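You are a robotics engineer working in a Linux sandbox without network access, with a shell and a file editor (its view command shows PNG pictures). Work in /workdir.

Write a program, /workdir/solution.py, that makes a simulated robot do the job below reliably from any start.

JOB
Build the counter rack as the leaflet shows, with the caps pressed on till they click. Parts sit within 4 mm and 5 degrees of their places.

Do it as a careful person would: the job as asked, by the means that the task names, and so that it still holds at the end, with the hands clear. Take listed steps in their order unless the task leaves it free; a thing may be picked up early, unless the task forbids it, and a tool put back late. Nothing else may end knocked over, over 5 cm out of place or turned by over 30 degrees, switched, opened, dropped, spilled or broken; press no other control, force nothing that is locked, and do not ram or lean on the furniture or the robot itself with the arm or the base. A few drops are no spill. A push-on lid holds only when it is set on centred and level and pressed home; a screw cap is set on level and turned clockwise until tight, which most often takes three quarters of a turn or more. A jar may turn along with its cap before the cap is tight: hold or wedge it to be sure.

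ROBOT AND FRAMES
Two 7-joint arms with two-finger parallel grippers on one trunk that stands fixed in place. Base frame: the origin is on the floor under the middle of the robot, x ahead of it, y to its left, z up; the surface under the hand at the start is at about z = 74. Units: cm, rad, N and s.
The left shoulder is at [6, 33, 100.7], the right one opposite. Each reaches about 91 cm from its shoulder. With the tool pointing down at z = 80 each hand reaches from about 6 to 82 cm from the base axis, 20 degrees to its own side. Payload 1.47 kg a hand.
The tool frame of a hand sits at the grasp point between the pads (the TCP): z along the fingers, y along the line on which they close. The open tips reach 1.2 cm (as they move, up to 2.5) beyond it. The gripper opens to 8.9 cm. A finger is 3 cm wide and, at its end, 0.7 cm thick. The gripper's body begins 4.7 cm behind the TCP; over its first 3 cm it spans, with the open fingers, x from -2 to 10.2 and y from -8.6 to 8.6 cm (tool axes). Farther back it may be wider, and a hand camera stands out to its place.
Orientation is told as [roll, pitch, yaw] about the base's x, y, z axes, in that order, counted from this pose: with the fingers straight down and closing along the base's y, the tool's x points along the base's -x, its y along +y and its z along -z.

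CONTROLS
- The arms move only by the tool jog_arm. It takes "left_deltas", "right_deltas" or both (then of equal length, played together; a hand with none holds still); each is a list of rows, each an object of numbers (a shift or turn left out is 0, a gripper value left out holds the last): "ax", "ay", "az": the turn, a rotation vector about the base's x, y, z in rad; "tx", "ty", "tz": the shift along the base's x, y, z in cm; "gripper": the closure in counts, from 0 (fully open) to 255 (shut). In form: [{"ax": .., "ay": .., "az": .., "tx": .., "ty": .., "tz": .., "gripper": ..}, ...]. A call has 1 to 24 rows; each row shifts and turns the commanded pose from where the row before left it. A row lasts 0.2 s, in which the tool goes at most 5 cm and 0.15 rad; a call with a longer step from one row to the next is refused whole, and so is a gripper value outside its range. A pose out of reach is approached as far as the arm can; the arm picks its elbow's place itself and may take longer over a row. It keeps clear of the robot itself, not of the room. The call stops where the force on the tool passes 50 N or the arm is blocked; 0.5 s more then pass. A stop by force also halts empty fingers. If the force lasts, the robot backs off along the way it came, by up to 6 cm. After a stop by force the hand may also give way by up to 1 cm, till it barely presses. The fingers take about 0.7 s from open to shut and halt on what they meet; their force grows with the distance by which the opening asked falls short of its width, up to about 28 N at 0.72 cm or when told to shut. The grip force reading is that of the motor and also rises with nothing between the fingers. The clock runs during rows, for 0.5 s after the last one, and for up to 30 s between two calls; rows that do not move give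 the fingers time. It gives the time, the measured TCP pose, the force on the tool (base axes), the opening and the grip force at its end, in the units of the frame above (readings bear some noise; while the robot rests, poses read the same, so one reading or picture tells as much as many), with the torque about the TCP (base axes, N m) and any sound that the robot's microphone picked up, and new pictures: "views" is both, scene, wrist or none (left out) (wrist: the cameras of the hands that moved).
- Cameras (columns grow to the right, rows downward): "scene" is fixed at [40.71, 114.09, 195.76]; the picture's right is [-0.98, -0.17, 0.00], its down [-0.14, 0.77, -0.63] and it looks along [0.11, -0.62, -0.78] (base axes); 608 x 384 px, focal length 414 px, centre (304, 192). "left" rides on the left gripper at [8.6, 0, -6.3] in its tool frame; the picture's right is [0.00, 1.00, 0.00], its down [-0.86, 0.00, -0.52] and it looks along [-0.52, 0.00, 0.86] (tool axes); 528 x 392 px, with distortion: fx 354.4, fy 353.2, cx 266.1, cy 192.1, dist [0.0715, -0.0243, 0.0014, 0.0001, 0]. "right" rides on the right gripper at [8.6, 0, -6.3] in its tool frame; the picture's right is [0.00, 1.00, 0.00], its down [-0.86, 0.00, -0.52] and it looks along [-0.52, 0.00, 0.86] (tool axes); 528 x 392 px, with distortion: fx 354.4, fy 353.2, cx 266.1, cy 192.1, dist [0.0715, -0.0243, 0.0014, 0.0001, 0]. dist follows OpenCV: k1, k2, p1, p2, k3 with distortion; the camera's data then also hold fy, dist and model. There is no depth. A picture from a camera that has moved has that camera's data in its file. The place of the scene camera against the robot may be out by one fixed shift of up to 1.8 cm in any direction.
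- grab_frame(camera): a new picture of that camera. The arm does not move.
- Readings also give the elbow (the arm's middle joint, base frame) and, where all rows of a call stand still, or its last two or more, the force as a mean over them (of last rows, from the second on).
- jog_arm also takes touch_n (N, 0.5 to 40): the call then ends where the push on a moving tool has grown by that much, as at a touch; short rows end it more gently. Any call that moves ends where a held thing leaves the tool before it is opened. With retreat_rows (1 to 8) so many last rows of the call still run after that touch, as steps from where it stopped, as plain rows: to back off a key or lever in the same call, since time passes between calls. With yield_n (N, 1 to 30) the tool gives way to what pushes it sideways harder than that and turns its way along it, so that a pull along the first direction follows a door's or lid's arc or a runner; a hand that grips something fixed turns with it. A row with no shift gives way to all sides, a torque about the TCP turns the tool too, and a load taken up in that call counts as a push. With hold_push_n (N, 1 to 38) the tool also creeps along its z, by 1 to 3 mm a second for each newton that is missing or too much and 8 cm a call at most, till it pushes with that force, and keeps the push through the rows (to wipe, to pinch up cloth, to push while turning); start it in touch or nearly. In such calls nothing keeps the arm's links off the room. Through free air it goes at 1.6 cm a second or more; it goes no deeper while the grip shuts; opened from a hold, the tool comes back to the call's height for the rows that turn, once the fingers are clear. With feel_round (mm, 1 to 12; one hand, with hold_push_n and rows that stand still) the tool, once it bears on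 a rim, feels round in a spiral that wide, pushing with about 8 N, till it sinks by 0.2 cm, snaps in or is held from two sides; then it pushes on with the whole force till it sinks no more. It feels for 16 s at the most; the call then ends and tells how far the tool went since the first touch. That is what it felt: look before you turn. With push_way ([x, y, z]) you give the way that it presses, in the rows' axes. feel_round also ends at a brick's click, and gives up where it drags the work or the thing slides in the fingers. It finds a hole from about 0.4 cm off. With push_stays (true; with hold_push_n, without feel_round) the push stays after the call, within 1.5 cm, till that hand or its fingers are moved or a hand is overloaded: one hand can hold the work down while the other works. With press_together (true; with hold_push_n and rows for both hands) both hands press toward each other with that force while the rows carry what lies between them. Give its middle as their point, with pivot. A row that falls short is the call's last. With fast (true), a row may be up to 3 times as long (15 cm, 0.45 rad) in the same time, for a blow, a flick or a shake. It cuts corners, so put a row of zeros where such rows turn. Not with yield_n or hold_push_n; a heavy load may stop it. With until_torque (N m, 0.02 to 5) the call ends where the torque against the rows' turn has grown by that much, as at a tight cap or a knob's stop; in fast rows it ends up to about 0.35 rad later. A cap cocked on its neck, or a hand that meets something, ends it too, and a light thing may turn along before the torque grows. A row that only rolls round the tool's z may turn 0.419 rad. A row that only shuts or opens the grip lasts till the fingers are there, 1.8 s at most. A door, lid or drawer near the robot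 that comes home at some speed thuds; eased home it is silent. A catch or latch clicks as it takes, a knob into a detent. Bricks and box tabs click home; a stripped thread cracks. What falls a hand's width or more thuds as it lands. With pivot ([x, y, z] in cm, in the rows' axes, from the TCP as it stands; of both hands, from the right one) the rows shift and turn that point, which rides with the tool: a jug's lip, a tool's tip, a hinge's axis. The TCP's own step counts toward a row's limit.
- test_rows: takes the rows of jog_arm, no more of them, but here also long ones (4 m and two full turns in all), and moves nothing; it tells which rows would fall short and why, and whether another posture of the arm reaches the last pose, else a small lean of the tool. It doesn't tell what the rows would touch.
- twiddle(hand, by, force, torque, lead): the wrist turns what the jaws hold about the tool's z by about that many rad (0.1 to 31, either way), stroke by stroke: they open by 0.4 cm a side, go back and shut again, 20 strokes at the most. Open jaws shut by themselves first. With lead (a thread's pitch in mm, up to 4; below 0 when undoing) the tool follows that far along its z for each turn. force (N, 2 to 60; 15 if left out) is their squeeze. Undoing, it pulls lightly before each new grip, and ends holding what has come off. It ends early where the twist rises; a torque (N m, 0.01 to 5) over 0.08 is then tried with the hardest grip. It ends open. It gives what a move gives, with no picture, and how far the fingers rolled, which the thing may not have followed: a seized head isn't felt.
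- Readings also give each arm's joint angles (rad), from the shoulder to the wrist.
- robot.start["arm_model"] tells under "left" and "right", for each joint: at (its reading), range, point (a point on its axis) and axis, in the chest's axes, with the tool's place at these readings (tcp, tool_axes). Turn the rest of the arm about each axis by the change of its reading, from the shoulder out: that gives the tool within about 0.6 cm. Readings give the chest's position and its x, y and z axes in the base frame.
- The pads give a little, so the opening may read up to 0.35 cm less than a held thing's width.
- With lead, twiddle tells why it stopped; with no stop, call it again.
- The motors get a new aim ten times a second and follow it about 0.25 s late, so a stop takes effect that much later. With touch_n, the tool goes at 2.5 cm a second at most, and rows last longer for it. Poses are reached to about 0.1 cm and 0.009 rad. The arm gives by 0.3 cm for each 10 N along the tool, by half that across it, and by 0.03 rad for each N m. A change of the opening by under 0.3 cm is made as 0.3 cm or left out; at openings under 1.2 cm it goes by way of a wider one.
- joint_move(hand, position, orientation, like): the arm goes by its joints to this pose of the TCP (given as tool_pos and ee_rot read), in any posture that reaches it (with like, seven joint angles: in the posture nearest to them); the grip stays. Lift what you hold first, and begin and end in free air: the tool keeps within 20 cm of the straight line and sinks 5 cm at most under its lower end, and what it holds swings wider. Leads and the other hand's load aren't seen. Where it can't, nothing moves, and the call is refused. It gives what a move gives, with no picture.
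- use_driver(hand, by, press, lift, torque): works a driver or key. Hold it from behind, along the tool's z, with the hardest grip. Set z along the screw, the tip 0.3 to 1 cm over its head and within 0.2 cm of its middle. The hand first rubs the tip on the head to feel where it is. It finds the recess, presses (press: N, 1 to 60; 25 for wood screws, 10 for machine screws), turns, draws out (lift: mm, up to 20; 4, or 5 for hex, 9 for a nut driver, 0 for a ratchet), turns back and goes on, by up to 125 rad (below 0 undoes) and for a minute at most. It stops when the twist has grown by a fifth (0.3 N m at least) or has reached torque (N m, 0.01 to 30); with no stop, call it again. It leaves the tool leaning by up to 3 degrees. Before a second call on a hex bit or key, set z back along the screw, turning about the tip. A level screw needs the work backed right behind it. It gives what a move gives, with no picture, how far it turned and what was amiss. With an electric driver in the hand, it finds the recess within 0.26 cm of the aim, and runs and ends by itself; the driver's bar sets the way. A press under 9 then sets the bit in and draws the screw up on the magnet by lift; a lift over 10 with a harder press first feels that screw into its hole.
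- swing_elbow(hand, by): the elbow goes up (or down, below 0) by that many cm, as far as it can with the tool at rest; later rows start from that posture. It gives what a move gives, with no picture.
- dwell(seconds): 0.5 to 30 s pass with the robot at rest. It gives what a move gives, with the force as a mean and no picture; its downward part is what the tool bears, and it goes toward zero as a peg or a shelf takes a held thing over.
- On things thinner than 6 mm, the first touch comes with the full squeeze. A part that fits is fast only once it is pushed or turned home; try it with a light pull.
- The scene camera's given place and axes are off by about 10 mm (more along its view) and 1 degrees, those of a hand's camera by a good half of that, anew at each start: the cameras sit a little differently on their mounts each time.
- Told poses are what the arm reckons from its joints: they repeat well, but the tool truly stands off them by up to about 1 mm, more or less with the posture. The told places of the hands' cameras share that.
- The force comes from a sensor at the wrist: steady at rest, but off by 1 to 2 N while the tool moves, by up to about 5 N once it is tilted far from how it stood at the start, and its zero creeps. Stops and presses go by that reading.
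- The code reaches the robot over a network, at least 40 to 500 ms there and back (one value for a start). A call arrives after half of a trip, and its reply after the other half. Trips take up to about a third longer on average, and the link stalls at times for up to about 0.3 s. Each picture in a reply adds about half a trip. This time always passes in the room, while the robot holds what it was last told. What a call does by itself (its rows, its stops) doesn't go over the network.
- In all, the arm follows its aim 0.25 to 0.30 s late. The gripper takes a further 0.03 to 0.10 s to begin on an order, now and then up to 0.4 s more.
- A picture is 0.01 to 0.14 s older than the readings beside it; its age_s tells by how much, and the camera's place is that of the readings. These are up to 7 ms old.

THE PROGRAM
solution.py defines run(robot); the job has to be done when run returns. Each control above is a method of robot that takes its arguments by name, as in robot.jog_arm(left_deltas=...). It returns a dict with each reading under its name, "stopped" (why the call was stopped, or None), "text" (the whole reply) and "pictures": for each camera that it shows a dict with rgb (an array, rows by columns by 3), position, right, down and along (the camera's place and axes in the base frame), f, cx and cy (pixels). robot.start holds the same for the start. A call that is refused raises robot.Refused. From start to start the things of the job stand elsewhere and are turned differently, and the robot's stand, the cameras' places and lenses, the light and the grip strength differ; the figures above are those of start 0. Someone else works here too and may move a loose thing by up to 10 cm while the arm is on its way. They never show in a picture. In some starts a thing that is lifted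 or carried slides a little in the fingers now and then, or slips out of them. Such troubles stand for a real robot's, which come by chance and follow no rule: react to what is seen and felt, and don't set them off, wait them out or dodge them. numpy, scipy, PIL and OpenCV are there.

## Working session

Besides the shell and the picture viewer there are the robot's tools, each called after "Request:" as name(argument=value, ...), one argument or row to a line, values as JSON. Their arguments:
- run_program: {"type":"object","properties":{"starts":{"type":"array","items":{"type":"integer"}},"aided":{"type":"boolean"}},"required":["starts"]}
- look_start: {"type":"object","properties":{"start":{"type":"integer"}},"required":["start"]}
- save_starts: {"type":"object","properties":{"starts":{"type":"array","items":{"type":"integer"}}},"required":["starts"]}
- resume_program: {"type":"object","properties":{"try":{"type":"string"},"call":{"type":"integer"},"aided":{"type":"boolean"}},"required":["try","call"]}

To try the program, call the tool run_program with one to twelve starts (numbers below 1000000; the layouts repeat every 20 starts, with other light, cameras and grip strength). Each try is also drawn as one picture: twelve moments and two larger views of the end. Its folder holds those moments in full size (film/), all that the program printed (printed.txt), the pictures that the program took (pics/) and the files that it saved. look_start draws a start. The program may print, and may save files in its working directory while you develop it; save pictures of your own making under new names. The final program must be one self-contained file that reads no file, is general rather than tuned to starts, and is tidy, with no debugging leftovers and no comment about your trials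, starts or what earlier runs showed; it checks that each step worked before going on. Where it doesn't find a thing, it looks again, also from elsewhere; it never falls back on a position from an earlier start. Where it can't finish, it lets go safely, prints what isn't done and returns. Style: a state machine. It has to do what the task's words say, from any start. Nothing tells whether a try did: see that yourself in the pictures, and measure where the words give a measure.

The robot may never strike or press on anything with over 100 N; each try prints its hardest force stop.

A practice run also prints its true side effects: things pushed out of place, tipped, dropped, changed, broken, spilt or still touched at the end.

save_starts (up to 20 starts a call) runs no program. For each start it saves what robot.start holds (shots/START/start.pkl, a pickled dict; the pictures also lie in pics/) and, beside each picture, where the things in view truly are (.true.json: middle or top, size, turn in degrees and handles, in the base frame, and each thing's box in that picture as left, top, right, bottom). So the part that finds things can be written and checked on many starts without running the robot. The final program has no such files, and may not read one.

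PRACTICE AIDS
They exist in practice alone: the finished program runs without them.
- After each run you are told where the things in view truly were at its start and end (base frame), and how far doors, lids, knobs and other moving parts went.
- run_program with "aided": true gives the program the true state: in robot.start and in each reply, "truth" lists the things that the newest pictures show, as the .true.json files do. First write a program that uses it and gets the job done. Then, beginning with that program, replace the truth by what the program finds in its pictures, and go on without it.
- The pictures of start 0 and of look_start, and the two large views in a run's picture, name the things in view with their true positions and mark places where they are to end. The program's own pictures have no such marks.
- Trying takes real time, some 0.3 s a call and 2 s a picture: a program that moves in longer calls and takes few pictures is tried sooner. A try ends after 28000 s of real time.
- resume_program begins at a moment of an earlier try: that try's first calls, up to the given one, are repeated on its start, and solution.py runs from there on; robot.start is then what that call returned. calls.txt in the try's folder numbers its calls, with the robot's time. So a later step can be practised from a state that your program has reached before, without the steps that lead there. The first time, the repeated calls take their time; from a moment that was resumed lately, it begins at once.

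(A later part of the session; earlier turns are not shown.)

```bash
cd /workdir && cat dev/src/60_robot.py dev/src/62_grasps.py dev/src/64_places.py
```

```text
# --------------------------------------------------------------------------------------
# The robot and what it believes about the room
# --------------------------------------------------------------------------------------

ROW_KEYS = ("tx", "ty", "tz", "ax", "ay", "az")
IN_FRONT, OVER_TABLE = (18.0, 120.0), (33.0, 64.0)
BEHIND = np.array([span((-40, -9), 24, (60, 220)), span((-60, -24), 200, (60, 220))])
UNSEEN = np.array([span((24, 110), 220, (TABLE, 97.0)), span((82, 110), 220, (TABLE, 102.0))])


class Setback(Exception):
    """A step did not work; the state machine decides what to try next."""


class Refusal(Setback):
    """The robot would not carry out a call."""


class Lost(Exception):
    """A part is not where it was believed to be."""

    def __init__(self, part, why):
        super().__init__(f"the {part.shape.name} {why}")
        self.part = part


class Arm:
    """One arm: its readings, its load and the calls that move it."""

    def __init__(self, cell, name, kinematics):
        self.cell, self.name, self.kinematics = cell, name, kinematics
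        self.side = np.sign(kinematics.shoulder[1])
        self.camera = Camera()
        self.aim = pose()
        self.load = self.grip = self.pinch = None
        self.way_back = []

    def read(self, reply):
        rotation = Rotation.from_euler("xyz", reply[f"{self.name}_ee_rot"]).as_matrix() @ TOOL_DOWN
        self.tool = pose(reply[f"{self.name}_tool_pos"], rotation)
        self.joints = np.array(reply[f"{self.name}_joint angles"])
        self.force = np.array(reply[f"{self.name}_contact_force"])
        self.opening = float(np.clip(reply[f"{self.name}_opening"], 0, FULL_OPENING))
        shift, spin = difference(self.aim, self.tool)
        if norm(shift) > 0.4 or norm(spin) > 0.03:
            self.aim = self.tool
        if self.load:
            self.load.frame = self.tool @ self.grip

    def hold(self, part, frame):
        """Notes that the part is in the fingers, at this frame."""
        if self.load is not part:
            self.load, self.pinch = part, self.opening
        self.grip, part.frame = inverse(self.tool) @ frame, frame

    @property
    def other(self):
        return next(arm for arm in self.cell.arms if arm is not self)

    @property
    def body(self):
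        """The hand with its load, in the tool frame."""
        return merged([hand_solid(self.opening)] + ([solid(self.grip, self.load.shape.hull)] if self.load else []))

    @property
    def balls(self):
        return link_balls(*self.kinematics.frames(self.joints))[0]

    def play_rows(self, rows, **options):
        return self.cell.call("jog_arm", **{f"{self.name}_deltas": rows}, **options)

    def jog(self, target, touch=5.0, step=1.0):
        """Feels its way along a straight line; tells whether it got to the end without a touch."""
        start = self.aim
        shift, spin = difference(start, target)
        count = math.ceil(max(norm(shift) / step, norm(spin) / (0.04 * step)) - 0.01)
        for first in range(0, count, 24):
            rows = [dict(zip(ROW_KEYS, map(float, np.r_[shift, spin] / count)))] * min(24, count - first)
            self.aim = between(start, target, (first + len(rows)) / count)
            if self.play_rows(rows, touch_n=touch)["stopped"]:
                self.aim = self.tool
                return False
        return True

    def press_down(self, force, **options):
        self.play_rows([{}] * 8, hold_push_n=force, push_way=[0.0, 0.0, -1.0], **options)
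        self.aim = self.tool

    def advance(self, target):
        """Jogs one step further into a tight place, and notes the way back."""
        self.way_back.append(self.aim)
        return self.jog(target)

    def withdraw(self):
        """Goes back to free air by the way that has been noted."""
        while self.way_back:
            self.jog(self.way_back.pop(), touch=15.0, step=2.0)

    def set_opening(self, opening):
        self.play_rows([{"gripper": int(np.clip(round(255 * (1 - opening / FULL_OPENING)), 0, 255))}])

    def let_go(self, room):
        self.load = None
        self.set_opening(self.opening + room)

    def travel(self, goal):
        """Goes to a posture through free air."""
        if np.abs(goal - self.joints).max() < 0.02:
            return
        space, body = self.cell.space(self), self.body
        for clearance in (2.8, 1.2):
            path = find_path(space, body, self.joints, goal, clearance, OVER_TABLE if self.load else IN_FRONT)
            if path:
                break
        else:
            raise Setback(f"there is no free path for the {self.name} arm")
        for posture in path:
            for piece in short_moves(self.kinematics, self.joints, posture, 1.5 if self.load else 2.6):
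                self.move_joints(piece)

    def move_joints(self, posture):
        """One straight move of the joints; if it is refused, the same move in two halves."""
        tool = self.kinematics.forward(posture)
        angles = Rotation.from_matrix(tool[:3, :3] @ TOOL_DOWN).as_euler("xyz")
        try:
            reply = self.cell.call("joint_move", hand=self.name, position=tool[:3, 3].tolist(),
                                   orientation=angles.tolist(), like=posture.tolist())
        except Refusal:
            if np.abs(posture - self.joints).max() < 0.1:
                raise
            for half in ((self.joints + posture) / 2, posture):
                self.move_joints(half)
            return
        if reply["stopped"] or np.abs(self.joints - posture).max() > 0.35:
            raise Setback(f"the {self.name} arm did not get to its posture")
        self.aim = tool

    def look(self):
        picture = self.cell.call("grab_frame", camera=self.name)["pictures"][self.name]
        return View(picture, self.camera, self.cell.robot_blockers(self))


class Cell:
    """The two arms and the things that they know of."""

    def __init__(self, robot):
        self.robot = robot
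        chest = pose(robot.start["chest position"], np.array(robot.start["chest axes"]).T)
        self.arms = [Arm(self, name, Kinematics(robot.start["arm_model"][name], chest)) for name in ("left", "right")]
        self.columns = np.array([arm.kinematics.shoulder - k * 6 * Z for arm in self.arms for k in range(2, 5)])
        self.parts = []
        self.unseen = [UNSEEN]
        self.clicks = 0
        self.random = np.random.default_rng(0)
        for arm in self.arms:
            arm.read(robot.start)

    def call(self, control, **arguments):
        try:
            reply = getattr(self.robot, control)(**arguments)
        except self.robot.Refused as refusal:
            raise Refusal(f"{control} was refused: {refusal}") from None
        for arm in self.arms:
            if f"{arm.name}_tool_pos" in reply:
                arm.read(reply)
        self.clicks += any(sound in reply["text"] for sound in ("snap", "click"))
        for arm in self.arms:
            if arm.load and (arm.opening < 0.5 * arm.pinch or f"({arm.name} hand): the held thing left" in reply["text"]):
                raise Lost(arm.load, "slipped out of the fingers")
        return reply

    @property
    def rack(self):
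        """The parts that are in their places, beginning with the plinth."""
        return [part for part in self.parts if part.done]

    @property
    def free_arms(self):
        return [arm for arm in self.arms if not arm.load]

    def blockers(self, but=None):
        return [part.blocker for part in self.parts if part is not but]

    def space(self, arm, without=(), extra=(), postures=None):
        """What the arm has to keep clear of, with the other arm in the given postures or as it stands."""
        other = arm.other
        parts = [part for part in [*self.parts, *extra] if part is not arm.load and part not in without]
        solids = [solid(*part.blocker) for part in parts] + [solid(pose(), boxes) for boxes in (BEHIND, *self.unseen)]
        balls, radii = [self.columns, other.kinematics.shoulder], [np.full(len(self.columns), 6.5), LINK_RADII[:1]]
        for posture in [other.joints] if postures is None else postures:
            frames = other.kinematics.frames(posture)
            solids.append(solid(frames[2][0], hand_boxes(other.opening)))
            if other.load and other.load not in without:
                solids.append(solid(frames[2][0] @ other.grip, other.load.shape.hull))
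            balls.append(link_balls(*frames)[0])
            radii.append(LINK_RADII)
        return Space(arm.kinematics, merged(solids), np.vstack(balls), np.concatenate(radii))

    def robot_blockers(self, arm):
        """The parts of the robot that may hide something from the arm's camera."""
        cubes = arm.other.balls[:, :, None] + 0.85 * LINK_RADII[:, None, None] * (-1, 1)
        return [(arm.tool, grown(finger_boxes(arm.opening)[:8], 0.1)),
                (arm.other.tool, hand_boxes(arm.other.opening)), (pose(), cubes)]


def viewing_tools(eyes, targets, rolls, dip=0.0):
    """Tool poses that put the camera at each eye, looking at its target, for several rolls.

    With a dip, the target shows so far above the picture's middle, away from the fingers.
    """
    along = unit(np.atleast_2d(targets - eyes))[:, None]
    level = unit(cross(along, unit(Z + 0.01 * X)))
    angles = 2 * math.pi * np.arange(rolls)[:, None] / rolls
    right = np.cos(angles) * level + np.sin(angles) * cross(along, level)
    axes = np.stack([right, cross(along, right), np.broadcast_to(along, right.shape)], -1)
    return (pose(np.atleast_2d(eyes)[:, None], axes @ turn(-dip * X)) @ inverse(CAMERA)).reshape(-1, 4, 4)


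def go_to_best(arm, tools, costs=0.0, coming=()):
    """Takes the arm to the cheapest of the tool poses that it can get to; tells whether it did.

    It stays out of the postures that the other arm is coming to.
    """
    space, body = arm.cell.space(arm, postures=[arm.other.joints, *coming]), arm.body
    reach = reach_along(space, tools[:, None], body, arm.joints, space.hand_gaps(tools, body) > 2.5)
    total = reach.costs + costs
    for best in np.argsort(total)[:3]:
        if np.isfinite(total[best]):
            try:
                arm.travel(reach.joints[best])
                return True
            except Setback:
                continue
    return False


def park(arm, coming=()):
    """Takes the arm out of the other one's way."""
    random = arm.cell.random
    spots = random.uniform((34, 38, 108), (50, 58, 124), (24, 3)) * (1, arm.side, 1)
    rotations = turn(np.outer(random.uniform(-math.pi, math.pi, len(spots)), Z)) @ (arm.tool[:3, :3] if arm.load else TOOL_DOWN)
    go_to_best(arm, pose(spots, rotations), coming=coming)


def postures_along(arm, first, tools):
    postures = [first]
    for tool in tools:
        postures.append(arm.kinematics.follow(postures[-1], tool[None], 6)[0][0])
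    return postures


def go_to_start(arm, postures):
    """Takes the arm to the first of the postures, once the other arm has made room for all of them."""
    other = arm.other
    crossed = other.tool[1, 3] * other.side < -5.0
    if crossed or arm.cell.space(other, postures=postures).gaps(other.joints[None], other.body)[0] < 1.0:
        park(other, postures)
    try:
        arm.travel(postures[0])
    except Setback:
        park(other, postures)
        arm.travel(postures[0])
# --------------------------------------------------------------------------------------
# Grasps, as tool poses in the part's frame
# --------------------------------------------------------------------------------------

Grasps = namedtuple("Grasps", "tools widths costs askew")
FINGER_ROOM = 1.1
HAND_BALLS = np.array([(0, 0, 0.5, 3.0), (0, 3.5, -4.5, 3.4), (0, -3.5, -4.5, 3.4), (0, 0, -10.5, 5.8),
                       (0, 0, -17, 5.8), (9.2, 0, -8.5, 3.6), (0, 0, -26, 8.5)])


def backed(tools, distance):
    """The tool poses, drawn back along their fingers."""
    return shifted(tools, -distance * tools[..., :3, 2])


def pinches(shape, centres, closing, width, depths, cost=0.0, askew=False, angles=range(0, 360, 15)):
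    """Grasps that close along one line round the centres, with the tips so deep beyond them."""
    first = -Z if abs(closing[2]) < 0.5 else Y
    tools, costs = [], []
    for centre, depth, angle, sign in itertools.product(np.array(centres, float), depths, angles, (1, -1)):
        approach = math.cos(angle * DEG) * first + math.sin(angle * DEG) * cross(closing, first)
        tools.append(pose(centre + approach * (depth - tip_reach(width)), axes_from(approach, sign * closing)))
        costs.append(cost + 0.1 * norm(centre - shape.middle) + 0.8 * (max(depths) - depth))
    tools, hand, part = np.array(tools), hand_solid(width + 0.4, width + FINGER_ROOM), solid(pose(), shape.hull)
    free = np.min([body_gaps(backed(tools, distance), hand, part) for distance in (0, 2, 4)], 0) > 0.15
    return Grasps(tools[free], np.full(free.sum(), width), np.array(costs)[free], np.full(free.sum(), askew))


def corner_pinches(shape, centres, width, depths):
    """Grasps on a square part that are turned against its faces, for where the arm can do no better."""
    return [pinches(shape, centres, heading((quarter + angle) * DEG),
                    round(width * math.sqrt(2) * math.cos((45 - abs(angle)) * DEG), 2), depths,
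                    cost=1.0 + abs(angle) / 15, askew=True, angles=range(-90, 91, 15))
            for quarter in (0, 90) for angle in (-30, -15, 15, 30, 45)]


@cache
def grasps_of(shape):
    if shape is UPRIGHT:
        along = [(0, 0, z) for z in (2.5, 6.3, 9.8, 11.5, 13.2, 16.5, 20.2)]
        groups = [pinches(shape, along, closing, POST, (0.55, 1.5)) for closing in (X, Y)]
        groups += corner_pinches(shape, [(0, 0, 11.5), (0, 0, 20.2)], POST, (1.8,))
    elif shape is BEAM:
        along = [(x, 0, 0) for x in range(-8, 9, 2)]
        angles = [side + tilt for side in (0, 180) for tilt in range(-60, 61, 15)]
        groups = [pinches(shape, along, Y, 1.4, (0.0, 0.75), angles=angles),
                  pinches(shape, along, Z, 2.2, (0.35, 0.9), cost=0.8, angles=angles)]
    elif shape is DECK:
        angles, depths = range(-60, 61, 10), (0.3, 0.65, 0.95)
        groups = [pinches(shape, [(x, y, 2.2) for x in (-4, -2, 0, 2, 4) for y in (-7.05, 7.05)], Y, 0.3, depths, angles=angles),
                  pinches(shape, [(x, y, 2.2) for x in (-10.65, 10.65) for y in (-2, 0, 2)], X, 0.3, depths, 3.0, angles=angles)]
        groups = [group._replace(costs=group.costs + 0.3 * np.abs(dot(group.tools[:, :2, 3], cross(group.tools[:, :3, 1], Z)[:, :2])))
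                  for group in groups]
    else:
        centre = [(0, 0, 1.0)]
        groups = [pinches(shape, centre, closing, CAP_WIDTH, (-0.1, 0.3, 0.7)) for closing in (X, Y)]
        groups += corner_pinches(shape, centre, CAP_WIDTH, (0.3, 0.7))
    return Grasps(*(np.concatenate(column) for column in zip(*groups)))


@cache
def twins_of(shape):
    """For each turn that leaves the shape as it is, which grasp each grasp turns into."""
    tools = grasps_of(shape).tools
    return np.array([cdist((symmetry @ tools).reshape(-1, 16), tools.reshape(-1, 16)).argmin(1) for symmetry in shape.symmetry])


def crowding(first, second):
    """Cost of having one hand at each of the first tool poses and the other at each of the second."""
    one, two = (HAND_BALLS[:, :3] @ np.swapaxes(tools[:, :3, :3], 1, 2) + tools[:, None, :3, 3] for tools in (first, second))
    gaps = np.full((len(first), len(second)), FAR)
    for a, b in np.ndindex(len(HAND_BALLS), len(HAND_BALLS)):
        np.minimum(gaps, cdist(one[:, a], two[:, b]) - HAND_BALLS[a, 3] - HAND_BALLS[b, 3], out=gaps)
    spread = ramp(cdist(one[:, -1], two[:, -1]), 20.0, 42.0)
    return np.where(gaps > 0.2, 0.25 * (FAR - gaps) + 2.0 * (1 - spread), np.inf).astype(np.float32)


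@cache
def crowding_of(shape):
    return crowding(grasps_of(shape).tools, grasps_of(shape).tools)
# --------------------------------------------------------------------------------------
# The places of the parts in the rack, and the way into each
# --------------------------------------------------------------------------------------

RACK_TOP = TABLE + PLATE + POST_HEIGHT
Step = namedtuple("Step", "frame look", defaults=(False,))


def level_frame(position, along):
    return pose(position, turn(yaw_of(along) * Z))


def raised(frame, height):
    return shifted(frame, height * Z)


class Place:
    """Where a part belongs. Its goal follows from where the things that bear it really are.

    The way in is a list of the part's frames that ends right over the goal. The hand leaves by
    drawing back along its fingers and then, where it would stand among the uprights, by rising.
    """

    shape, drops, draw_back, rise_to = None, (0.0,), 8.0, 0.0

    def __init__(self, name, bearers):
        self.name, self.bearers, self.part = name, bearers, None

    @property
    def frame(self):
        return self.part.frame if self.part else self.goal()

    def fill(self, part):
        self.part, part.done, part.frame = part, True, self.goal()

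    def goal(self):
        raise NotImplementedError

    def way_in(self, goal):
        raise NotImplementedError

    def key_points(self):
        """Points of the part at which it has to fit, in its own frame."""
        return self.shape.corners

    def misfit(self, frame, aim):
        return norm(apply(frame, self.key_points()) - apply(aim, self.key_points())).max()


class Base(Place):
    shape = PLINTH


class Socket(Place):
    shape = UPRIGHT

    def __init__(self, name, base, x, y):
        super().__init__(name, [base])
        self.seat = level_frame((x, y, PLATE), -x * X)

    def goal(self):
        return self.bearers[0].frame @ self.seat

    def way_in(self, goal):
        return [Step(raised(goal, 9.5)), Step(raised(goal, 6.0), look=True)]

    def key_points(self):
        return np.array([(0, 0, 0.0), (0, 0, 8.0), (2.0, 0, 4.0)])


class Pockets(Place):
    """A beam has only 2 mm of play between its uprights, so it is swung in between them end by end."""

    shape, drops, draw_back, rise_to = BEAM, (0.0, 0.4, 0.8, 1.2), 4.0, RACK_TOP + 5.0

    def __init__(self, name, sockets, floor):
        super().__init__(name, sockets)
        self.floor = floor

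    def goal(self):
        a, b = (apply(socket.frame, (POST / 2, 0, self.floor + TONGUE_DROP)) for socket in self.bearers)
        return level_frame((a + b) / 2, b - a)

    def way_in(self, goal):
        along, over = goal[:3, 0], raised(goal, POCKET_DEPTH + 0.8)
        side = -np.sign(goal[0, 1])
        aside = side * goal[:3, 1]
        swung = turned(over, -side * 6.5 * DEG * Z, apply(over, 12.4 * X))
        beside = shifted(swung, 2.6 * aside - 0.6 * along)
        return [Step(raised(beside, RACK_TOP + 4.0 - beside[2, 3])), Step(beside, look=True),
                Step(shifted(swung, -0.6 * along)), Step(shifted(swung, 0.22 * along)),
                Step(shifted(over, 0.22 * along)), Step(over)]

    def key_points(self):
        return np.array([(-12.0, 0, 0), (12.0, 0, 0)])


class Shelf(Place):
    shape, draw_back, rise_to = DECK, 4.0, RACK_TOP + 5.0

    def __init__(self, name, beams, sockets):
        super().__init__(name, [*beams, *sockets])

    def goal(self):
        beams, posts = (np.array([place.frame for place in group]) for group in (self.bearers[:2], self.bearers[2:]))
        along = unit(beams[0, :3, 0] + np.sign(beams[0, :3, 0] @ beams[1, :3, 0]) * beams[1, :3, 0])
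        centre = beams[:, :3, 3].mean(0) + (BEAM_TOP - RIB) * Z
        between_posts = (posts[:, :3, 3] + posts[:, :3, 2] * (centre[2] - posts[:, 2:3, 3])).mean(0)
        return level_frame(centre + along * ((between_posts - centre) @ along), along)

    def way_in(self, goal):
        over_pockets = TABLE + PLATE + POCKET_FLOORS[1] + POCKET_DEPTH + 0.2 - goal[2, 3]
        last = [Step(raised(goal, 1.6), look=True)] if over_pockets > 3 else []
        return [Step(raised(goal, RACK_TOP + 3.0 - goal[2, 3]), look=True), Step(raised(goal, over_pockets), look=True), *last]

    def key_points(self):
        return np.array([(x, y, RIB) for x in (-10.5, 10.5) for y in (-6.0, 6.0)])


class PostTop(Place):
    shape, draw_back, clicked = CAP, 7.0, False

    def goal(self):
        return self.bearers[0].frame @ pose((POST_HEIGHT - CAP_DEPTH) * Z)

    def way_in(self, goal):
        return [Step(raised(goal, 6.0)), Step(raised(goal, CAP_DEPTH + 0.8), look=True)]


class Spot(Place):
    """A free spot on the table."""

    drops = (0.0, 0.3, 0.6, 1.0)

    def __init__(self, shape, frame):
        super().__init__("table", [])
        self.shape, self.rest = shape, frame

    def fill(self, part):
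        part.frame = self.rest

    def goal(self):
        return self.rest

    def way_in(self, goal):
        return [Step(raised(goal, 6.0), look=True), Step(raised(goal, 1.5))]


def rack_places(plinth):
    """The places in the order of the leaflet's steps. Within a step the far side comes first."""
    base = Base("plinth", [])
    base.part = plinth
    far, left = np.sign(plinth.frame[0, 1]), np.sign(plinth.frame[1, 0])
    rows = {name: [Socket(f"{name} {end} upright", base, 13.5 * left * x, 6.5 * far * y) for end, x in (("left", 1), ("right", -1))]
            for name, y in (("far", 1), ("near", -1))}
    sockets = [*rows["far"], *rows["near"]]
    places = list(sockets)
    for level, floor in zip(("lower", "upper"), POCKET_FLOORS):
        beams = [Pockets(f"{level} {name} beam", row, floor) for name, row in rows.items()]
        places += [*beams, Shelf(f"{level} deck", beams, sockets)]
    return places + [PostTop(f"cap of the {socket.name}", [socket]) for socket in sockets]
```

```bash
cd /workdir && cat dev/src/66_routes.py dev/log.py dev/common.py dev/sl
```

```text
# --------------------------------------------------------------------------------------
# Choosing arms and grasps
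# --------------------------------------------------------------------------------------

LEAST_GAP, HOVER, LIFT = 0.22, 8.0, 4.5
HANDOVER_COST, SET_DOWN_COST = 4.0, 25.0


def sweep(paths, anchor):
    """The poses along the paths, at most 3 cm apart, beginning with the anchor."""
    yield paths[:, anchor]
    for a, b in itertools.pairwise(paths.swapaxes(0, 1)):
        shift = b[:, :3, 3] - a[:, :3, 3]
        count = math.ceil(norm(shift).max() / 3.0)
        for k in range(count):
            yield shifted(a, shift * k / count)
    yield paths[:, -1]


def judge(arm, space, paths, widths, anchor):
    """Cost and first posture for each path of the hand, with fingers set for things of these widths."""
    kinematics = arm.kinematics
    wrists = backed(paths[:, anchor], -kinematics.wrist_in_tool[2])[:, :3, 3]
    reach = kinematics.upper + kinematics.fore + norm(kinematics.wrist_in_tool[:2])
    gaps = np.where(norm(wrists - kinematics.shoulder) < reach, FAR, -FAR)
    for width in np.unique(widths[gaps > 0]):
        hand, group = hand_solid(width, width + FINGER_ROOM), np.nonzero((widths == width) & (gaps > 0))[0]
        for tools in sweep(paths[group], anchor):
            alive = gaps[group] > LEAST_GAP
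            apart = np.where(table_gaps(tools[alive], hand) > LEAST_GAP, FAR, -FAR)
            apart[apart > 0] = body_gaps(tools[alive][apart > 0], hand, space.things)
            gaps[group[alive]] = np.minimum(gaps[group[alive]], apart)
    costs, joints = reach_along(space, paths, hand_solid(4.0), arm.joints, gaps > LEAST_GAP, anchor)
    return Reach(costs + 1.5 * (1 - ramp(gaps, LEAST_GAP, 1.5)), joints)


def picking(arm, space, part, tools, widths):
    """Cost and first posture for taking the part with each grasp; space does not hold the part."""
    at = part.frame @ tools
    lifted = body_gaps(np.array([raised(part.frame, h) for h in (0.0, 1.5, 3.0, LIFT)]), solid(pose(), part.shape.hull), space.things)
    blocked = np.inf if lifted.min() < min(0.0, lifted[0]) - 0.3 else 0.0
    costs, joints = judge(arm, space, np.stack([backed(at, HOVER), at, raised(at, LIFT)], 1), widths, 1)
    return Reach(costs + blocked, joints)


def least_drops(space, place, goals, tools, widths):
    """How far over its seat the part has to be let go, for the fingers to keep off what is below."""
    gaps, seated = np.zeros((len(place.drops), len(tools))), goals @ tools
    for (k, drop), width in itertools.product(enumerate(place.drops if len(place.drops) > 1 else ()), np.unique(widths)):
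        gaps[k, widths == width] = space.hand_gaps(raised(seated[widths == width], drop), hand_solid(width, width + FINGER_ROOM))
    return np.array(place.drops)[np.argmax(gaps >= np.minimum(LEAST_GAP + 0.1, gaps[-1] - 0.02), 0)]


def way_out(place, seated):
    """The hand's poses after it has let go."""
    back = backed(seated, place.draw_back)
    return [back, shifted(back, np.maximum(place.rise_to - back[..., 2:3, 3], 0.0) * Z)]


def placing(arm, space, place, goals, tools, widths):
    """Cost and first posture for bringing the part to each goal with the grasp that goes with it."""
    ways = np.array([[step.frame for step in place.way_in(goal)] for goal in goals.reshape(-1, 4, 4)]) @ tools[:, None]
    drops = least_drops(space, place, goals, tools, widths)
    seated = shifted(goals @ tools, drops[:, None] * Z)
    paths = np.concatenate([ways, np.stack([seated, *way_out(place, seated)], 1)], 1)
    costs, joints = judge(arm, space, paths, widths, ways.shape[1])
    return Reach(costs + 1.5 * drops, joints)


def passed_on(crowded, costs):
    """For each giver's grasp, the cost of going on by way of each taker's grasp."""
    return HANDOVER_COST + crowded + costs.astype(np.float32)


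def onward_costs(cell, place, without=()):
    """For each arm and grasp, the cost of getting from there into the place, by up to two handovers."""
    shape, grasps = place.shape, grasps_of(place.shape)
    direct = {}
    for arm in cell.arms:
        square, costs = ~grasps.askew, np.full(len(grasps.tools), np.inf)
        costs[square] = placing(arm, cell.space(arm, without, postures=()), place, place.goal(),
                                grasps.tools[square], grasps.widths[square]).costs
        direct[arm] = costs[twins_of(shape)].min(0)
    onward = direct
    for _ in range(2 if shape in (UPRIGHT, BEAM) else 0):
        onward = {arm: np.minimum(direct[arm], passed_on(crowding_of(shape), taking_costs(shape, onward[arm.other])).min(1))
                  for arm in cell.arms}
    return onward


def taking_costs(shape, onward):
    grasps = grasps_of(shape)
    return np.where(grasps.askew, np.inf, grasps.costs + onward)


def set_down_costs(shape):
    """Cost of going on by way of the table; it is least for grasps from the part's upper side."""
    return SET_DOWN_COST + 2.0 * (1 + grasps_of(shape).tools[:, 2, 2]) * (shape is not UPRIGHT)


Pick = namedtuple("Pick", "cost arm part tool width joints")


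def best_pick(cell, part, onward=None, without=(), extra=(), unrest=0.0):
    """The cheapest way to take up a part, counting what has to follow."""
    grasps, picks = grasps_of(part.shape), []
    usable = ~grasps.askew | (part.frame[2, 2] > 0.99)
    for arm in cell.arms:
        costs, joints = np.full(len(usable), np.inf), np.zeros((len(usable), 7))
        space = cell.space(arm, [part, *without], extra, postures=())
        costs[usable], joints[usable] = picking(arm, space, part, grasps.tools[usable], grasps.widths[usable])
        costs += grasps.costs + np.minimum(set_down_costs(part.shape), onward[arm] if onward else np.inf)
        best = np.argmin(costs + unrest * cell.random.random(len(costs)))
        picks.append(Pick(costs[best], arm, part, grasps.tools[best], grasps.widths[best], joints[best]))
    return min(picks, key=lambda pick: pick.cost)


def obstructions(cell, part, others):
    """Those of the other parts that have to go before this one can be taken up."""
    if not np.isfinite(best_pick(cell, part, None, others).cost):
        return []
    for other in sorted(others, key=lambda other: -norm(other.centre - part.centre)):
        fewer = [each for each in others if each is not other]
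        if np.isfinite(best_pick(cell, part, None, fewer).cost):
            others = fewer
    return others


def plan_meeting(giver, tool, width):
    """Postures in which the giver shows its load and the other hand hovers before this grasp on it."""
    cell, taker, part = giver.cell, giver.other, giver.load
    own = inverse(giver.grip)
    rotations = Rotation.random(2500, cell.random).as_matrix()
    across = unit(rotations @ (backed(own, 24.0) - backed(tool, 24.0))[:3, 3]) * giver.side
    forward = rotations @ (own[:3, 2] + tool[:3, 2])
    rotations = rotations[(across[:, 1] > 0.6) & (forward[:, 0] > -0.3) & (forward[:, 2] < 0.5)]
    centres = cell.random.uniform((42, -14, 88), (58, 14, 114), (len(rotations), 3))
    frames = pose(centres - rotations @ part.shape.middle, rotations)
    spaces = [cell.space(arm, [part], postures=()) for arm in (giver, taker)]
    frames = frames[spaces[0].hand_gaps(frames, solid(pose(), part.shape.hull)) > 3.0]
    if not len(frames):
        return None
    paths = (np.stack([frames @ own, backed(frames @ own, HOVER)], 1), np.stack([backed(frames @ tool, HOVER), frames @ tool], 1))
    giving = judge(giver, spaces[0], paths[0], np.full(len(frames), giver.opening + 2.0), 0)
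    taking = judge(taker, spaces[1], paths[1], np.full(len(frames), width + 2.0), 1)
    costs = giving.costs + taking.costs + 0.04 * (frames[:, :3, :3] @ part.shape.middle + frames[:, :3, 3])[:, 2]
    for k in np.argsort(costs)[:min(20, np.isfinite(costs).sum())]:
        giver_ends, taker_ends = (np.vstack([reach.joints[k], arm.kinematics.follow(reach.joints[k], path[k, 1:], 4)[0]])
                                  for arm, reach, path in zip((giver, taker), (giving, taking), paths))
        if cell.space(taker, [part], postures=giver_ends).gaps(taker_ends, hand_solid(width + 2.0)).min() > 0.8:
            return giving.joints[k], taking.joints[k]
    return None


Plan = namedtuple("Plan", "cost joints symmetry drop")


def plan_placing(arm, places):
    """For each of these places of one kind, the best way to put the load there with the grip as it is."""
    place, symmetry = places[0], np.array(arm.load.shape.symmetry)
    space = arm.cell.space(arm, postures=())
    goals = np.repeat([place.goal() for place in places], len(symmetry), 0)
    tools = np.tile(symmetry @ inverse(arm.grip), (len(places), 1, 1))
    widths = np.full(len(tools), arm.opening)
    reach, drops = placing(arm, space, place, goals, tools, widths), least_drops(space, place, goals, tools, widths)
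    best = reach.costs.reshape(len(places), -1).argmin(1)
    return [Plan(reach.costs[k], reach.joints[k], symmetry[choice], drops[k])
            for choice, k in zip(best, best + len(symmetry) * np.arange(len(places)))]


Handover = namedtuple("Handover", "cost tool width postures")


def plan_handover(giver, onward, limit, unrest):
    """The best handover that costs less than the limit, or None."""
    shape, grasps = giver.load.shape, grasps_of(giver.load.shape)
    costs = passed_on(crowding(inverse(giver.grip)[None], grasps.tools)[0], taking_costs(shape, onward[giver.other]))
    costs = costs + unrest * giver.cell.random.random(len(costs))
    for k in np.argsort(costs)[:12]:
        postures = costs[k] < limit and plan_meeting(giver, grasps.tools[k], grasps.widths[k])
        if postures:
            return Handover(costs[k], grasps.tools[k], grasps.widths[k], postures)
    return None


RESTS = {UPRIGHT: [np.eye(3), *quarter_turns((X, [1, 3]), (Y, [3]))], BEAM: [np.eye(3), *quarter_turns((X, [1, 3, 2]))],
         DECK: [np.eye(3)], CAP: [np.eye(3), *quarter_turns((X, [1, 2]))]}


def plan_set_down(arm, rack, onward):
    """A free spot for the load, from which it is easily taken up again once the rack stands there."""
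    cell, shape, options = arm.cell, arm.load.shape, []
    things = cell.space(arm, extra=rack, postures=()).things
    for number, rest in enumerate(RESTS[shape]):
        places = cell.random.uniform((36, -54, 0, -math.pi), (62, 54, 0, math.pi), (1500, 4))
        frames = pose(places[:, :3], turn(np.outer(places[:, 3], Z))) @ shape.resting(pose(-rest @ shape.middle, rest), TABLE)
        gaps = body_gaps(frames, solid(pose(), grown(shape.hull, 1.5)), things)
        inland = (frames[:, 0, :3] @ shape.corners.T).min(1) + frames[:, 0, 3] > 34
        chosen = np.argsort(-gaps - cell.random.random(len(gaps)))
        chosen = chosen[inland[chosen] & (gaps[chosen] > 0)][:80]
        if not len(chosen):
            continue
        spots = [Spot(shape, frame) for frame in frames[chosen]]
        plans = plan_placing(arm, spots)
        costs = np.array([plan.cost for plan in plans]) + 0.5 * (FAR - gaps[chosen])
        for k in np.argsort(costs)[:min(3, np.isfinite(costs).sum())]:
            again = best_pick(cell, Part(shape, spots[k].rest), onward, [arm.load], rack).cost
            options.append((costs[k] + again + (3.0 if number and not onward else 0.0), spots[k], plans[k]))
    cost, spot, plan = min(options, key=lambda option: option[0], default=(np.inf, None, None))
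    if not np.isfinite(cost):
        raise Setback(f"there is no spot to set the {shape.name} down")
    return spot, plan
# ---- development logging (not part of the final program)
import pickle as _pk, time as _tm, functools as _ft, os as _os
np.set_printoptions(precision=2, suppress=True, linewidth=200)
_LOG = None
_NOW = {"t": 0.0, "n": 0}
def _log(*a):
    global _LOG
    _LOG = _LOG or open("log.txt", "w")
    print(f"[{_NOW['n']} {_NOW['t']:.0f}s]", *a, file=_LOG, flush=True)
_call = Cell.call
def _logged_call(self, control, **kw):
    real = self.robot
    class Spy:
        Refused = real.Refused
        def __getattr__(s, name):
            def f(**k):
                try: r = getattr(real, name)(**k)
                except real.Refused as e:
                    _log("    REFUSED", name, str(e)[:90]); raise
                _NOW["n"] += 1
                _NOW["t"] = r.get("t", _NOW["t"]); _NOW["last"] = r
                if name == "grab_frame": _NOW["pic"] = r
                else:
                    h = k.get("hand") or ("left" if "left_deltas" in k else "right")
                    rows = k.get(h + "_deltas", [])
                    tot = np.array([sum(x.get(q, 0) for x in rows) for q in ROW_KEYS])
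                    extra = [l for l in r["text"].split("\n") if not l.startswith(("left_", "right_", "chest", "t:", "stopped")) and "joints allow" not in l]
                    what = "G%d" % rows[0]["gripper"] if rows and "gripper" in rows[0] else "push%g" % k["hold_push_n"] if "hold_push_n" in k else tot if rows else ""
                    _log("   ", "jog" if rows else "move", h[0].upper(), what, "->", np.array(r[h + "_tool_pos"]), "F", np.array(r[h + "_contact_force"]), "op", r[h + "_opening"], "STOP " + str(r["stopped"])[:(28 if "changed by" in str(r["stopped"]) else 300)] if r["stopped"] else "", "|".join(extra)[:400])
                return r
            return f
    self.robot = Spy()
    try: return _call(self, control, **kw)
    finally: self.robot = real
Cell.call = _logged_call
def _beliefs(cell):
    return dict(parts=[(q.shape.name, q.frame, q.done) for q in cell.parts],
                arms={a.name: dict(tool=a.tool, opening=a.opening, joints=a.joints, grip=a.grip, load=cell.parts.index(a.load) if a.load else None,
                                   pinch=a.pinch, way_back=a.way_back, error=a.camera.error, tone=a.camera.table_tone) for a in cell.arms})
_look = Arm.look
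def _logged_look(self):
    v = _look(self)
    r = _NOW["pic"]; p = dict(r["pictures"][self.name])
    _os.makedirs("rec", exist_ok=True)
    v.number = _NOW["n"]
    _pk.dump(dict(h=self.name, pic=p, blockers=v.blockers, truth=r.get("truth"), error=self.camera.error, tone=self.camera.table_tone, **_beliefs(self.cell)), open(f"rec/{_NOW['n']}.pkl", "wb"))
    _NOW.setdefault("truths", []).append(r.get("truth") or []); del _NOW["truths"][:-3]
    return v
Arm.look = _logged_look
_NAMES = {"rack upright": UPRIGHT, "rack beam": BEAM, "rack deck": DECK, "upright cap": CAP, "rack plinth": PLINTH}
def _err(part):
    T = [t for ts in _NOW.get("truths", [])[::-1] for t in ts if _NAMES.get(t["name"]) is part.shape]
    if not T: return ""
    c = apply(part.frame, part.shape.bounds.mean(1))
    t = min(T, key=lambda t: round(norm(c - t["centre"]) / 1.5))
    return f"err {c - t['centre']} tilt {math.acos(min(1, abs(part.frame[2, 2]))) / DEG:.1f}/{t['tilt']}"
def _delta(a, b):
    s, w = difference(a, b); return f"{s} {(w / DEG).round(1)}"
def _wrap(name, before=None, after=None):
    f = globals()[name]
    @_ft.wraps(f)
    def g(*a, **k):
        memo = before(*a, **k) if before else None
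        r = f(*a, **k)
        if after: after(memo, r, *a, **k)
        return r
    globals()[name] = g
def _nums(views): return [v.number for v in views]
_wrap("best_fit", after=lambda m, r, *a, **k: _NOW.update(fit=r))
_wrap("is_seen", after=lambda m, r, cell, part, views: r or _log("  unseen", part.shape.name, part.centre, _nums(views)))
_wrap("sight_loose", lambda arm, part: part.frame, lambda m, r, arm, part: _log("  loose", part.shape.name, _delta(m, part.frame), "sup %.2f n %d" % _NOW["fit"][1:3], _err(part)))
_wrap("sight_load", lambda arm, v: arm.load.frame, lambda m, r, arm, v: _log("  load", _nums(v), _delta(m, arm.load.frame), "sup %.2f n %d" % _NOW["fit"][1:3]))
_wrap("sight_work", lambda arm, *a: arm.load.frame, lambda m, r, arm, pts, bearers=(), *a: _log("  work", _delta(m, arm.load.frame), _err(arm.load), *[_err(b) for b in bearers[:1]]))
_wrap("sight_seated", after=lambda m, r, cell, place, views: _log("  seated", _nums(views), _delta(place.goal(), place.part.frame), "misfit %.2f" % r, _err(place.part)))
_wrap("take_up", lambda p: _log("  pick", p.arm.name, p.part.shape.name, p.part.centre, "cost %.1f" % p.cost, "at", p.tool[:3, 3], "z", p.tool[:3, 2], "y", p.tool[:3, 1], p.width))
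_wrap("hand_over", lambda g, tool, w, q: _log("  handover from", g.name, "at", tool[:3, 3], "z", tool[:3, 2], "y", tool[:3, 1]))
_wrap("put_in", lambda arm, place, plan, **k: _log("  put", arm.name, place.name, place.goal()[:3, 3], "cost %.1f drop %.1f" % (plan.cost, plan.drop), "z", (place.goal() @ plan.symmetry @ inverse(arm.grip))[:3, 2]))
_wrap("take_stock", lambda cell, *a: list(cell.parts), lambda m, r, cell, views, *a: _log("  stock", _nums(views)[::len(views) - 1], *[f"{p.shape.name[0]}{p.centre.round(1)}{'' if p.frame[2, 2] > .99 else p.frame[2, :3].round(1)}" for p in cell.parts if p not in m]))
for _c in (Placing, Plugging, SettingDown):
    def _mk(f):
        def g(self):
            h = self.height; r = f(self); _log("  settle", bool(r), "height %.2f -> %.2f" % (h, self.height), "to end", _delta(self.part.frame, self.end)); return r
        return g
    _c.settle = _mk(_c.settle)
for _s in State:
    if _s is not State.END:
        def _mk(f, nm):
            def g(self):
                _log(nm, "cpu %.0f" % _tm.process_time()); _NOW["job"] = self
                _os.makedirs("snap", exist_ok=True)
                if not _os.path.exists(f"snap/{_NOW['n']}.pkl"):
                    _pk.dump(dict(places=[self.cell.parts.index(p.part) if p.part else None for p in self.places], lost=[(q.shape.name, q.frame, self.cell.parts.index(q) if q in self.cell.parts else None) for q in self.lost],
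                                  unsure=self.unsure, clearing=self.clearing, **_beliefs(self.cell)), open(f"snap/{_NOW['n']}.pkl", "wb"))
                try: return f(self)
                except (Setback, Lost) as e:
                    _log("!!", nm, e, "sup %.2f n %d" % tuple(_NOW.get("fit", [0, 0, 0])[1:3])); raise
            return g
        setattr(Job, _s.name.lower(), _mk(getattr(Job, _s.name.lower()), _s.name))
import pickle, json, numpy as np, cv2
def load(s): return pickle.load(open(f'/workdir/shots/{s}/start.pkl','rb'))
def truth(s):
    out=[]
    for c in ['scene','left','right']:
        for t in json.load(open(f'/workdir/shots/{s}/pics/000_{c}.true.json'))['things']:
            if not any(o['name']==t['name'] and o['centre']==t['centre'] for o in out): out.append(t)
    return sorted(out,key=lambda t:t['name'])
def save(name,rgb): cv2.imwrite(f'/workdir/tmp/{name}.png',np.ascontiguousarray(rgb[...,::-1]))
def recs(n):
    import glob
    return pickle.load(open(glob.glob(f'/workdir/runs/{n:03d}_*/rec.pkl')[0],'rb'))
def sheet(name,ims,cols=3,k=1.0):
    h=max(i.shape[0] for i in ims); w=max(i.shape[1] for i in ims)
    L=[np.pad(i,((0,h-i.shape[0]),(0,w-i.shape[1]),(0,0))) for i in ims]
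    while len(L)%cols: L.append(L[0]*0)
    a=np.vstack([np.hstack(L[i:i+cols]) for i in range(0,len(L),cols)])
    if k!=1: a=cv2.resize(a,None,fx=k,fy=k,interpolation=cv2.INTER_CUBIC if k>1 else cv2.INTER_AREA)
    save(name,a)
def true_parts(T):
    """(shape, frame) from truth list; lying uprights are skipped"""
    import lib as L
    out=[]
    for t in T:
        sh={'rack upright':L.UPRIGHT,'rack beam':L.BEAM,'rack deck':L.DECK,'upright cap':L.CAP,'rack plinth':L.PLINTH,'upright holder':L.HOLDER}.get(t['name'])
        if sh is None or t['tilt']>3: continue
        R=L.turn(L.Z*(t['yaw']+90*(sh is L.HOLDER))*L.DEG)
        out.append((sh,L.pose(np.array(t['centre'])-R@sh.bounds.mean(1),R)))
    return out
def tool_of(state,h):
    import lib as L
    return L.pose(state[h+'_tool_pos'],L.Rotation.from_euler('xyz',state[h+'_ee_rot']).as_matrix()@L.TOOL_DOWN)
def view_of(r,cams):
    import lib as L
    h=r['h']; fb=L.finger_boxes(r['state'][h+'_opening'])[:8].copy(); fb[...,0]-=.1; fb[...,1]+=.1
    return L.View(r['pic'],cams[h],[(tool_of(r['state'],h),fb)])
def overlay(view,parts,k=2,gamma=0.7,crop=None):
    import lib as L
    im=cv2.resize((255*(view.rgb/255)**gamma).astype(np.uint8),None,fx=k,fy=k,interpolation=cv2.INTER_CUBIC)
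    for p in parts:
        i,P,o,ol=L.visible_edges(view,p.shape,p.frame,[q.blocker for q in parts if q is not p])
        for (u,v),a in zip((view.project(P)+.5)*k-.5,ol):
            cv2.circle(im,(int(u*16),int(v*16)),16,(255,0,0) if a else (255,255,0),-1,cv2.LINE_AA,4)
    if crop is not None:
        x0,y0,x1,y1=crop; im=im[int(y0*k):int(y1*k),int(x0*k):int(x1*k)]
    return im
def measure_faces(views,parts,shape,reach=3,blur=0.8):
    """offsets of each box face from the edge residuals"""
    import lib as L
    n=len(shape.boxes)*6; A=np.eye(n)*1e-2; b=np.zeros(n); D=[]
    for p in parts:
        if p.shape is not shape: continue
        for v in views:
            t=L.trace(v,shape,p.frame,[q.blocker for q in parts if q is not p],reach)
            if not t: continue
            t=L.Trace(*[x[~shape.printed[t.index]] for x in t]); J=np.zeros((len(t.index),n)); g=t.slopes@p.frame[:3,:3]
            for k in range(2):
                N=shape.normals[t.index,k]; ax=np.abs(N).argmax(1); side=(N.sum(1)>0).astype(int)
                J[np.arange(len(ax)),shape.owner[t.index]*6+ax*2+side]=g[np.arange(len(ax)),ax]
            D.append((J,t.offsets,t.weights))
    J,O,W=[np.vstack(x) for x in zip(*D)]; x=np.zeros(n)
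    for bl in np.geomspace(reach/2,blur,10):
        s,a,_=L.associate(O,W,J@x,bl); H=(J.T*s)@J+np.eye(n)*10; x=np.linalg.solve(H,(J.T*s)@a)
    return shape.boxes+x.reshape(-1,3,2),np.sqrt(np.diag(np.linalg.inv(H))).reshape(-1,3,2)
def survey(s):
    import glob
    return pickle.load(open(sorted(glob.glob(f'/workdir/runs/00[678]_start{s}/rec.pkl'))[-1],'rb'))
def survey_views(s):
    import lib as L
    cams={'left':L.Camera(),'right':L.Camera()}
    return [L.View(r['pic'],cams[r['h']],r['blockers']) for r in survey(s)]
def found_parts(s):
    """parts as detected in the recorded survey, or from the truth where there is none"""
    import lib as L, os
    SH={x.name:x for x in (L.PLINTH,L.UPRIGHT,L.BEAM,L.DECK,L.CAP,L.HOLDER,L.LEAFLET)}
    if os.path.exists(f'/workdir/tmp/found{s}.pkl'): return [L.Part(SH[n],f) for n,f in pickle.load(open(f'/workdir/tmp/found{s}.pkl','rb'))]
    P=[L.Part(*p) for p in true_parts(truth(s))]
    if not any(p.shape is L.PLINTH for p in P): P.append(L.Part(L.PLINTH,L.pose((71,10,74),L.turn(-L.Z*np.pi/2))))
    P=[L.Part(p.shape,p.shape.resting(p.frame,74.)) for p in P]
    ref=found_parts(14); d=[p for p in P if p.shape is L.PLINTH][0].centre-ref[0].centre
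    return P+[L.Part(p.shape,L.shifted(p.frame,d*(1,1,0))) for p in ref if p.shape in (L.LEAFLET,L.HOLDER) and not any(q.shape is p.shape for q in P)]
class Rec:
    """a recorded look: .view, .parts, .arms, .truth"""
    def __init__(s,run,n,cams=None):
        import lib as L, glob
        d=pickle.load(open(glob.glob(f'/workdir/runs/{run}/rec/{n}.pkl')[0],'rb')); s.d=d; s.h=d['h']
        SH={x.name:x for x in (L.PLINTH,L.UPRIGHT,L.BEAM,L.DECK,L.CAP,L.HOLDER,L.LEAFLET)}
        cam=(cams or {}).get(s.h) or L.Camera()
        if not cams or s.h not in cams: cam.error=d['error']; cam.table_tone=d['tone']
        if cams is not None: cams[s.h]=cam
        s.view=L.View(d['pic'],cam,d['blockers']); s.truth=d['truth']; s.arms=d['arms']; s.parts=[]
        for nm,f,done in d['parts']:
            s.parts.append(L.Part(SH[nm],f)); s.parts[-1].done=done
def show(run,ns,k=1.5,cols=2,name='a',gamma=.7):
    sheet(name,[overlay(r.view,r.parts,k=k,gamma=gamma) for r in (Rec(run,n) for n in ns)],cols)
def job_at(run,n,robot=None):
    """a Job with the beliefs of a recorded look"""
    import lib as L
    r=Rec(run,n)
    class R: start=load(int(run.split('start')[1])%20); Refused=Exception
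    j=L.Job(robot or R()); c=j.cell; c.unseen=[]; c.parts=r.parts
    for a in c.arms:
        d=r.arms[a.name]; a.tool,a.opening,a.joints,a.grip=d['tool'],d['opening'],d['joints'],d['grip']; a.pinch=a.opening
        a.load=None if d['load'] is None else c.parts[d['load']]
    j.places=L.rack_places([p for p in c.parts if p.shape is L.PLINTH][0])
    for pl in j.places:
        pl.part=next((p for p in c.parts if p.done and p.shape is pl.shape and L.norm(p.centre-L.apply(pl.goal(),p.shape.middle))<1.2),None)
    return j
#!/bin/bash
# short log: sl RUN FROM TO [width] [regex to leave out]
awk -v a=$2 -v b=$3 '{n=substr($1,2)+0; if(n>=a&&n<=b)print}' /workdir/runs/$1/log.txt | grep -v "\] ROUTE\|\] CHOOSE\|\] PICK\|\] INSERT\|\] RECOVER\|\] HAND_OVER\|\] SET_DOWN" | grep -v -E "${5:-zzzz}" | sed -e 's/  */ /g' -e 's/\[ /[/g' -e 's/-0\.\([] ]\)/0\1/g' -e 's/0\.\([] ]\)/0\1/g' -e 's/ \]/]/g' -e 's/\([[ -]\)0\./\1./g' -e 's/ 0 0 0\]/]/' -e 's/^\[\([0-9]*\) [0-9]*s\]/\1/' | cut -c1-${4:-190}
```

```bash
cd /workdir && for s in 0 2 6 9 12 18; do echo == $s; cat runs/013_start$s/printed.txt | sed -e 's/The \(.*\) is in./+/' | tr '\n' ';' | cut -c1-1500; echo; done
```

```text
== 0
+;+;+;+;+;+;INSERT: the deck is not to be seen in the fingers;INSERT: the deck is not to be seen in the fingers;INSERT: the deck is not to be seen in the fingers;+;+;+;INSERT: the deck is not to be seen in the fingers;SET_DOWN: there is no spot to set the deck down;SET_DOWN: there is no spot to set the deck down;SET_DOWN: there is no spot to set the deck down;SET_DOWN: there is no spot to set the deck down;SET_DOWN: there is no spot to set the deck down;SET_DOWN: the deck slipped out of the fingers;SURVEY: not yet found: deck;SURVEY: not yet found: deck;SURVEY: not yet found: deck;SURVEY: not yet found: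 deck;Not done: upper deck, cap of the far left upright, cap of the far right upright, cap of the near left upright, cap of the near right upright;

== 2
+;+;+;+;+;+;+;+;+;INSERT: the beam is no longer where it was;SURVEY: not yet found: beam;SURVEY: not yet found: beam;SURVEY: not yet found: beam;SURVEY: not yet found: beam;Not done: upper far beam, upper deck, cap of the far left upright, cap of the far right upright, cap of the near left upright, cap of the near right upright;

== 6
+;+;+;+;+;PICK: the beam did not come between the fingers;PICK: the beam did not come between the fingers;PICK: the beam did not come between the fingers;+;+;+;PICK: the beam is no longer where it was;+;+;+;+;+;+;The rack is built.;

== 9
+;+;+;+;+;+;INSERT: the deck is not to be seen in the fingers;INSERT: the deck is not to be seen in the fingers;INSERT: the deck is not to be seen in the fingers;INSERT: the deck is not to be seen in the fingers;INSERT: the deck is not to be seen in the fingers;INSERT: the deck is not to be seen in the fingers;INSERT: the deck is not to be seen in the fingers;INSERT: the deck is not to be seen in the fingers;INSERT: the deck is not to be seen in the fingers;INSERT: the plinth is no longer where it was;+;+;+;+;+;INSERT: the cap slipped out of the fingers;+;+;INSERT: the cap slipped out of the fingers;INSERT: the cap of the near right upright does not go in;INSERT: the cap of the near right upright does not go in;INSERT: the cap of the near right upright does not go in;INSERT: the cap of the near right upright does not go in;INSERT: the cap has slid in the fingers;INSERT: the cap has slid in the fingers;INSERT: the cap of the near right upright does not go in;INSERT: the cap of the near right upright does not go in;INSERT: the cap of the near right upright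 does not go in;INSERT: the cap of the near right upright does not go in;INSERT: the cap of the near right upright does not go in;INSERT: the cap has slid in the fingers;SET_DOWN: the cap has slid in the fingers;Not done: cap of the near right upright;

== 12
+;+;+;+;+;+;+;+;+;INSERT: the deck is not to be seen in the fingers;INSERT: the deck is not to be seen in the fingers;INSERT: the deck is not to be seen in the fingers;INSERT: the deck is not to be seen in the fingers;INSERT: the deck is not to be seen in the fingers;INSERT: the deck is not to be seen in the fingers;INSERT: the deck is not to be seen in the fingers;INSERT: the deck is not to be seen in the fingers;INSERT: the deck is not to be seen in the fingers;INSERT: the deck is not to be seen in the fingers;INSERT: the deck is not to be seen in the fingers;INSERT: the deck is not to be seen in the fingers;+;+;+;+;+;The upper far beam does not seem to sit right.;The rack is built.;

== 18
+;+;+;+;+;+;INSERT: the deck is not to be seen in the fingers;INSERT: the beam is no longer where it was;SURVEY: not yet found: beam;SURVEY: not yet found: beam;PICK: the beam slipped out of the fingers;SURVEY: not yet found: beam;SURVEY: not yet found: beam;CHOOSE: there is no way in for the lower far beam;CHOOSE: there is no way in for the lower far beam;CHOOSE: there is no way in for the lower far beam;CHOOSE: there is no way in for the lower far beam;CHOOSE: there is no way in for the lower far beam;CHOOSE: there is no way in for the lower far beam;CHOOSE: there is no way in for the lower far beam;Not done: lower far beam, lower deck, upper far beam, upper near beam, upper deck, cap of the far left upright, cap of the far right upright, cap of the near left upright, cap of the near right upright;
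```

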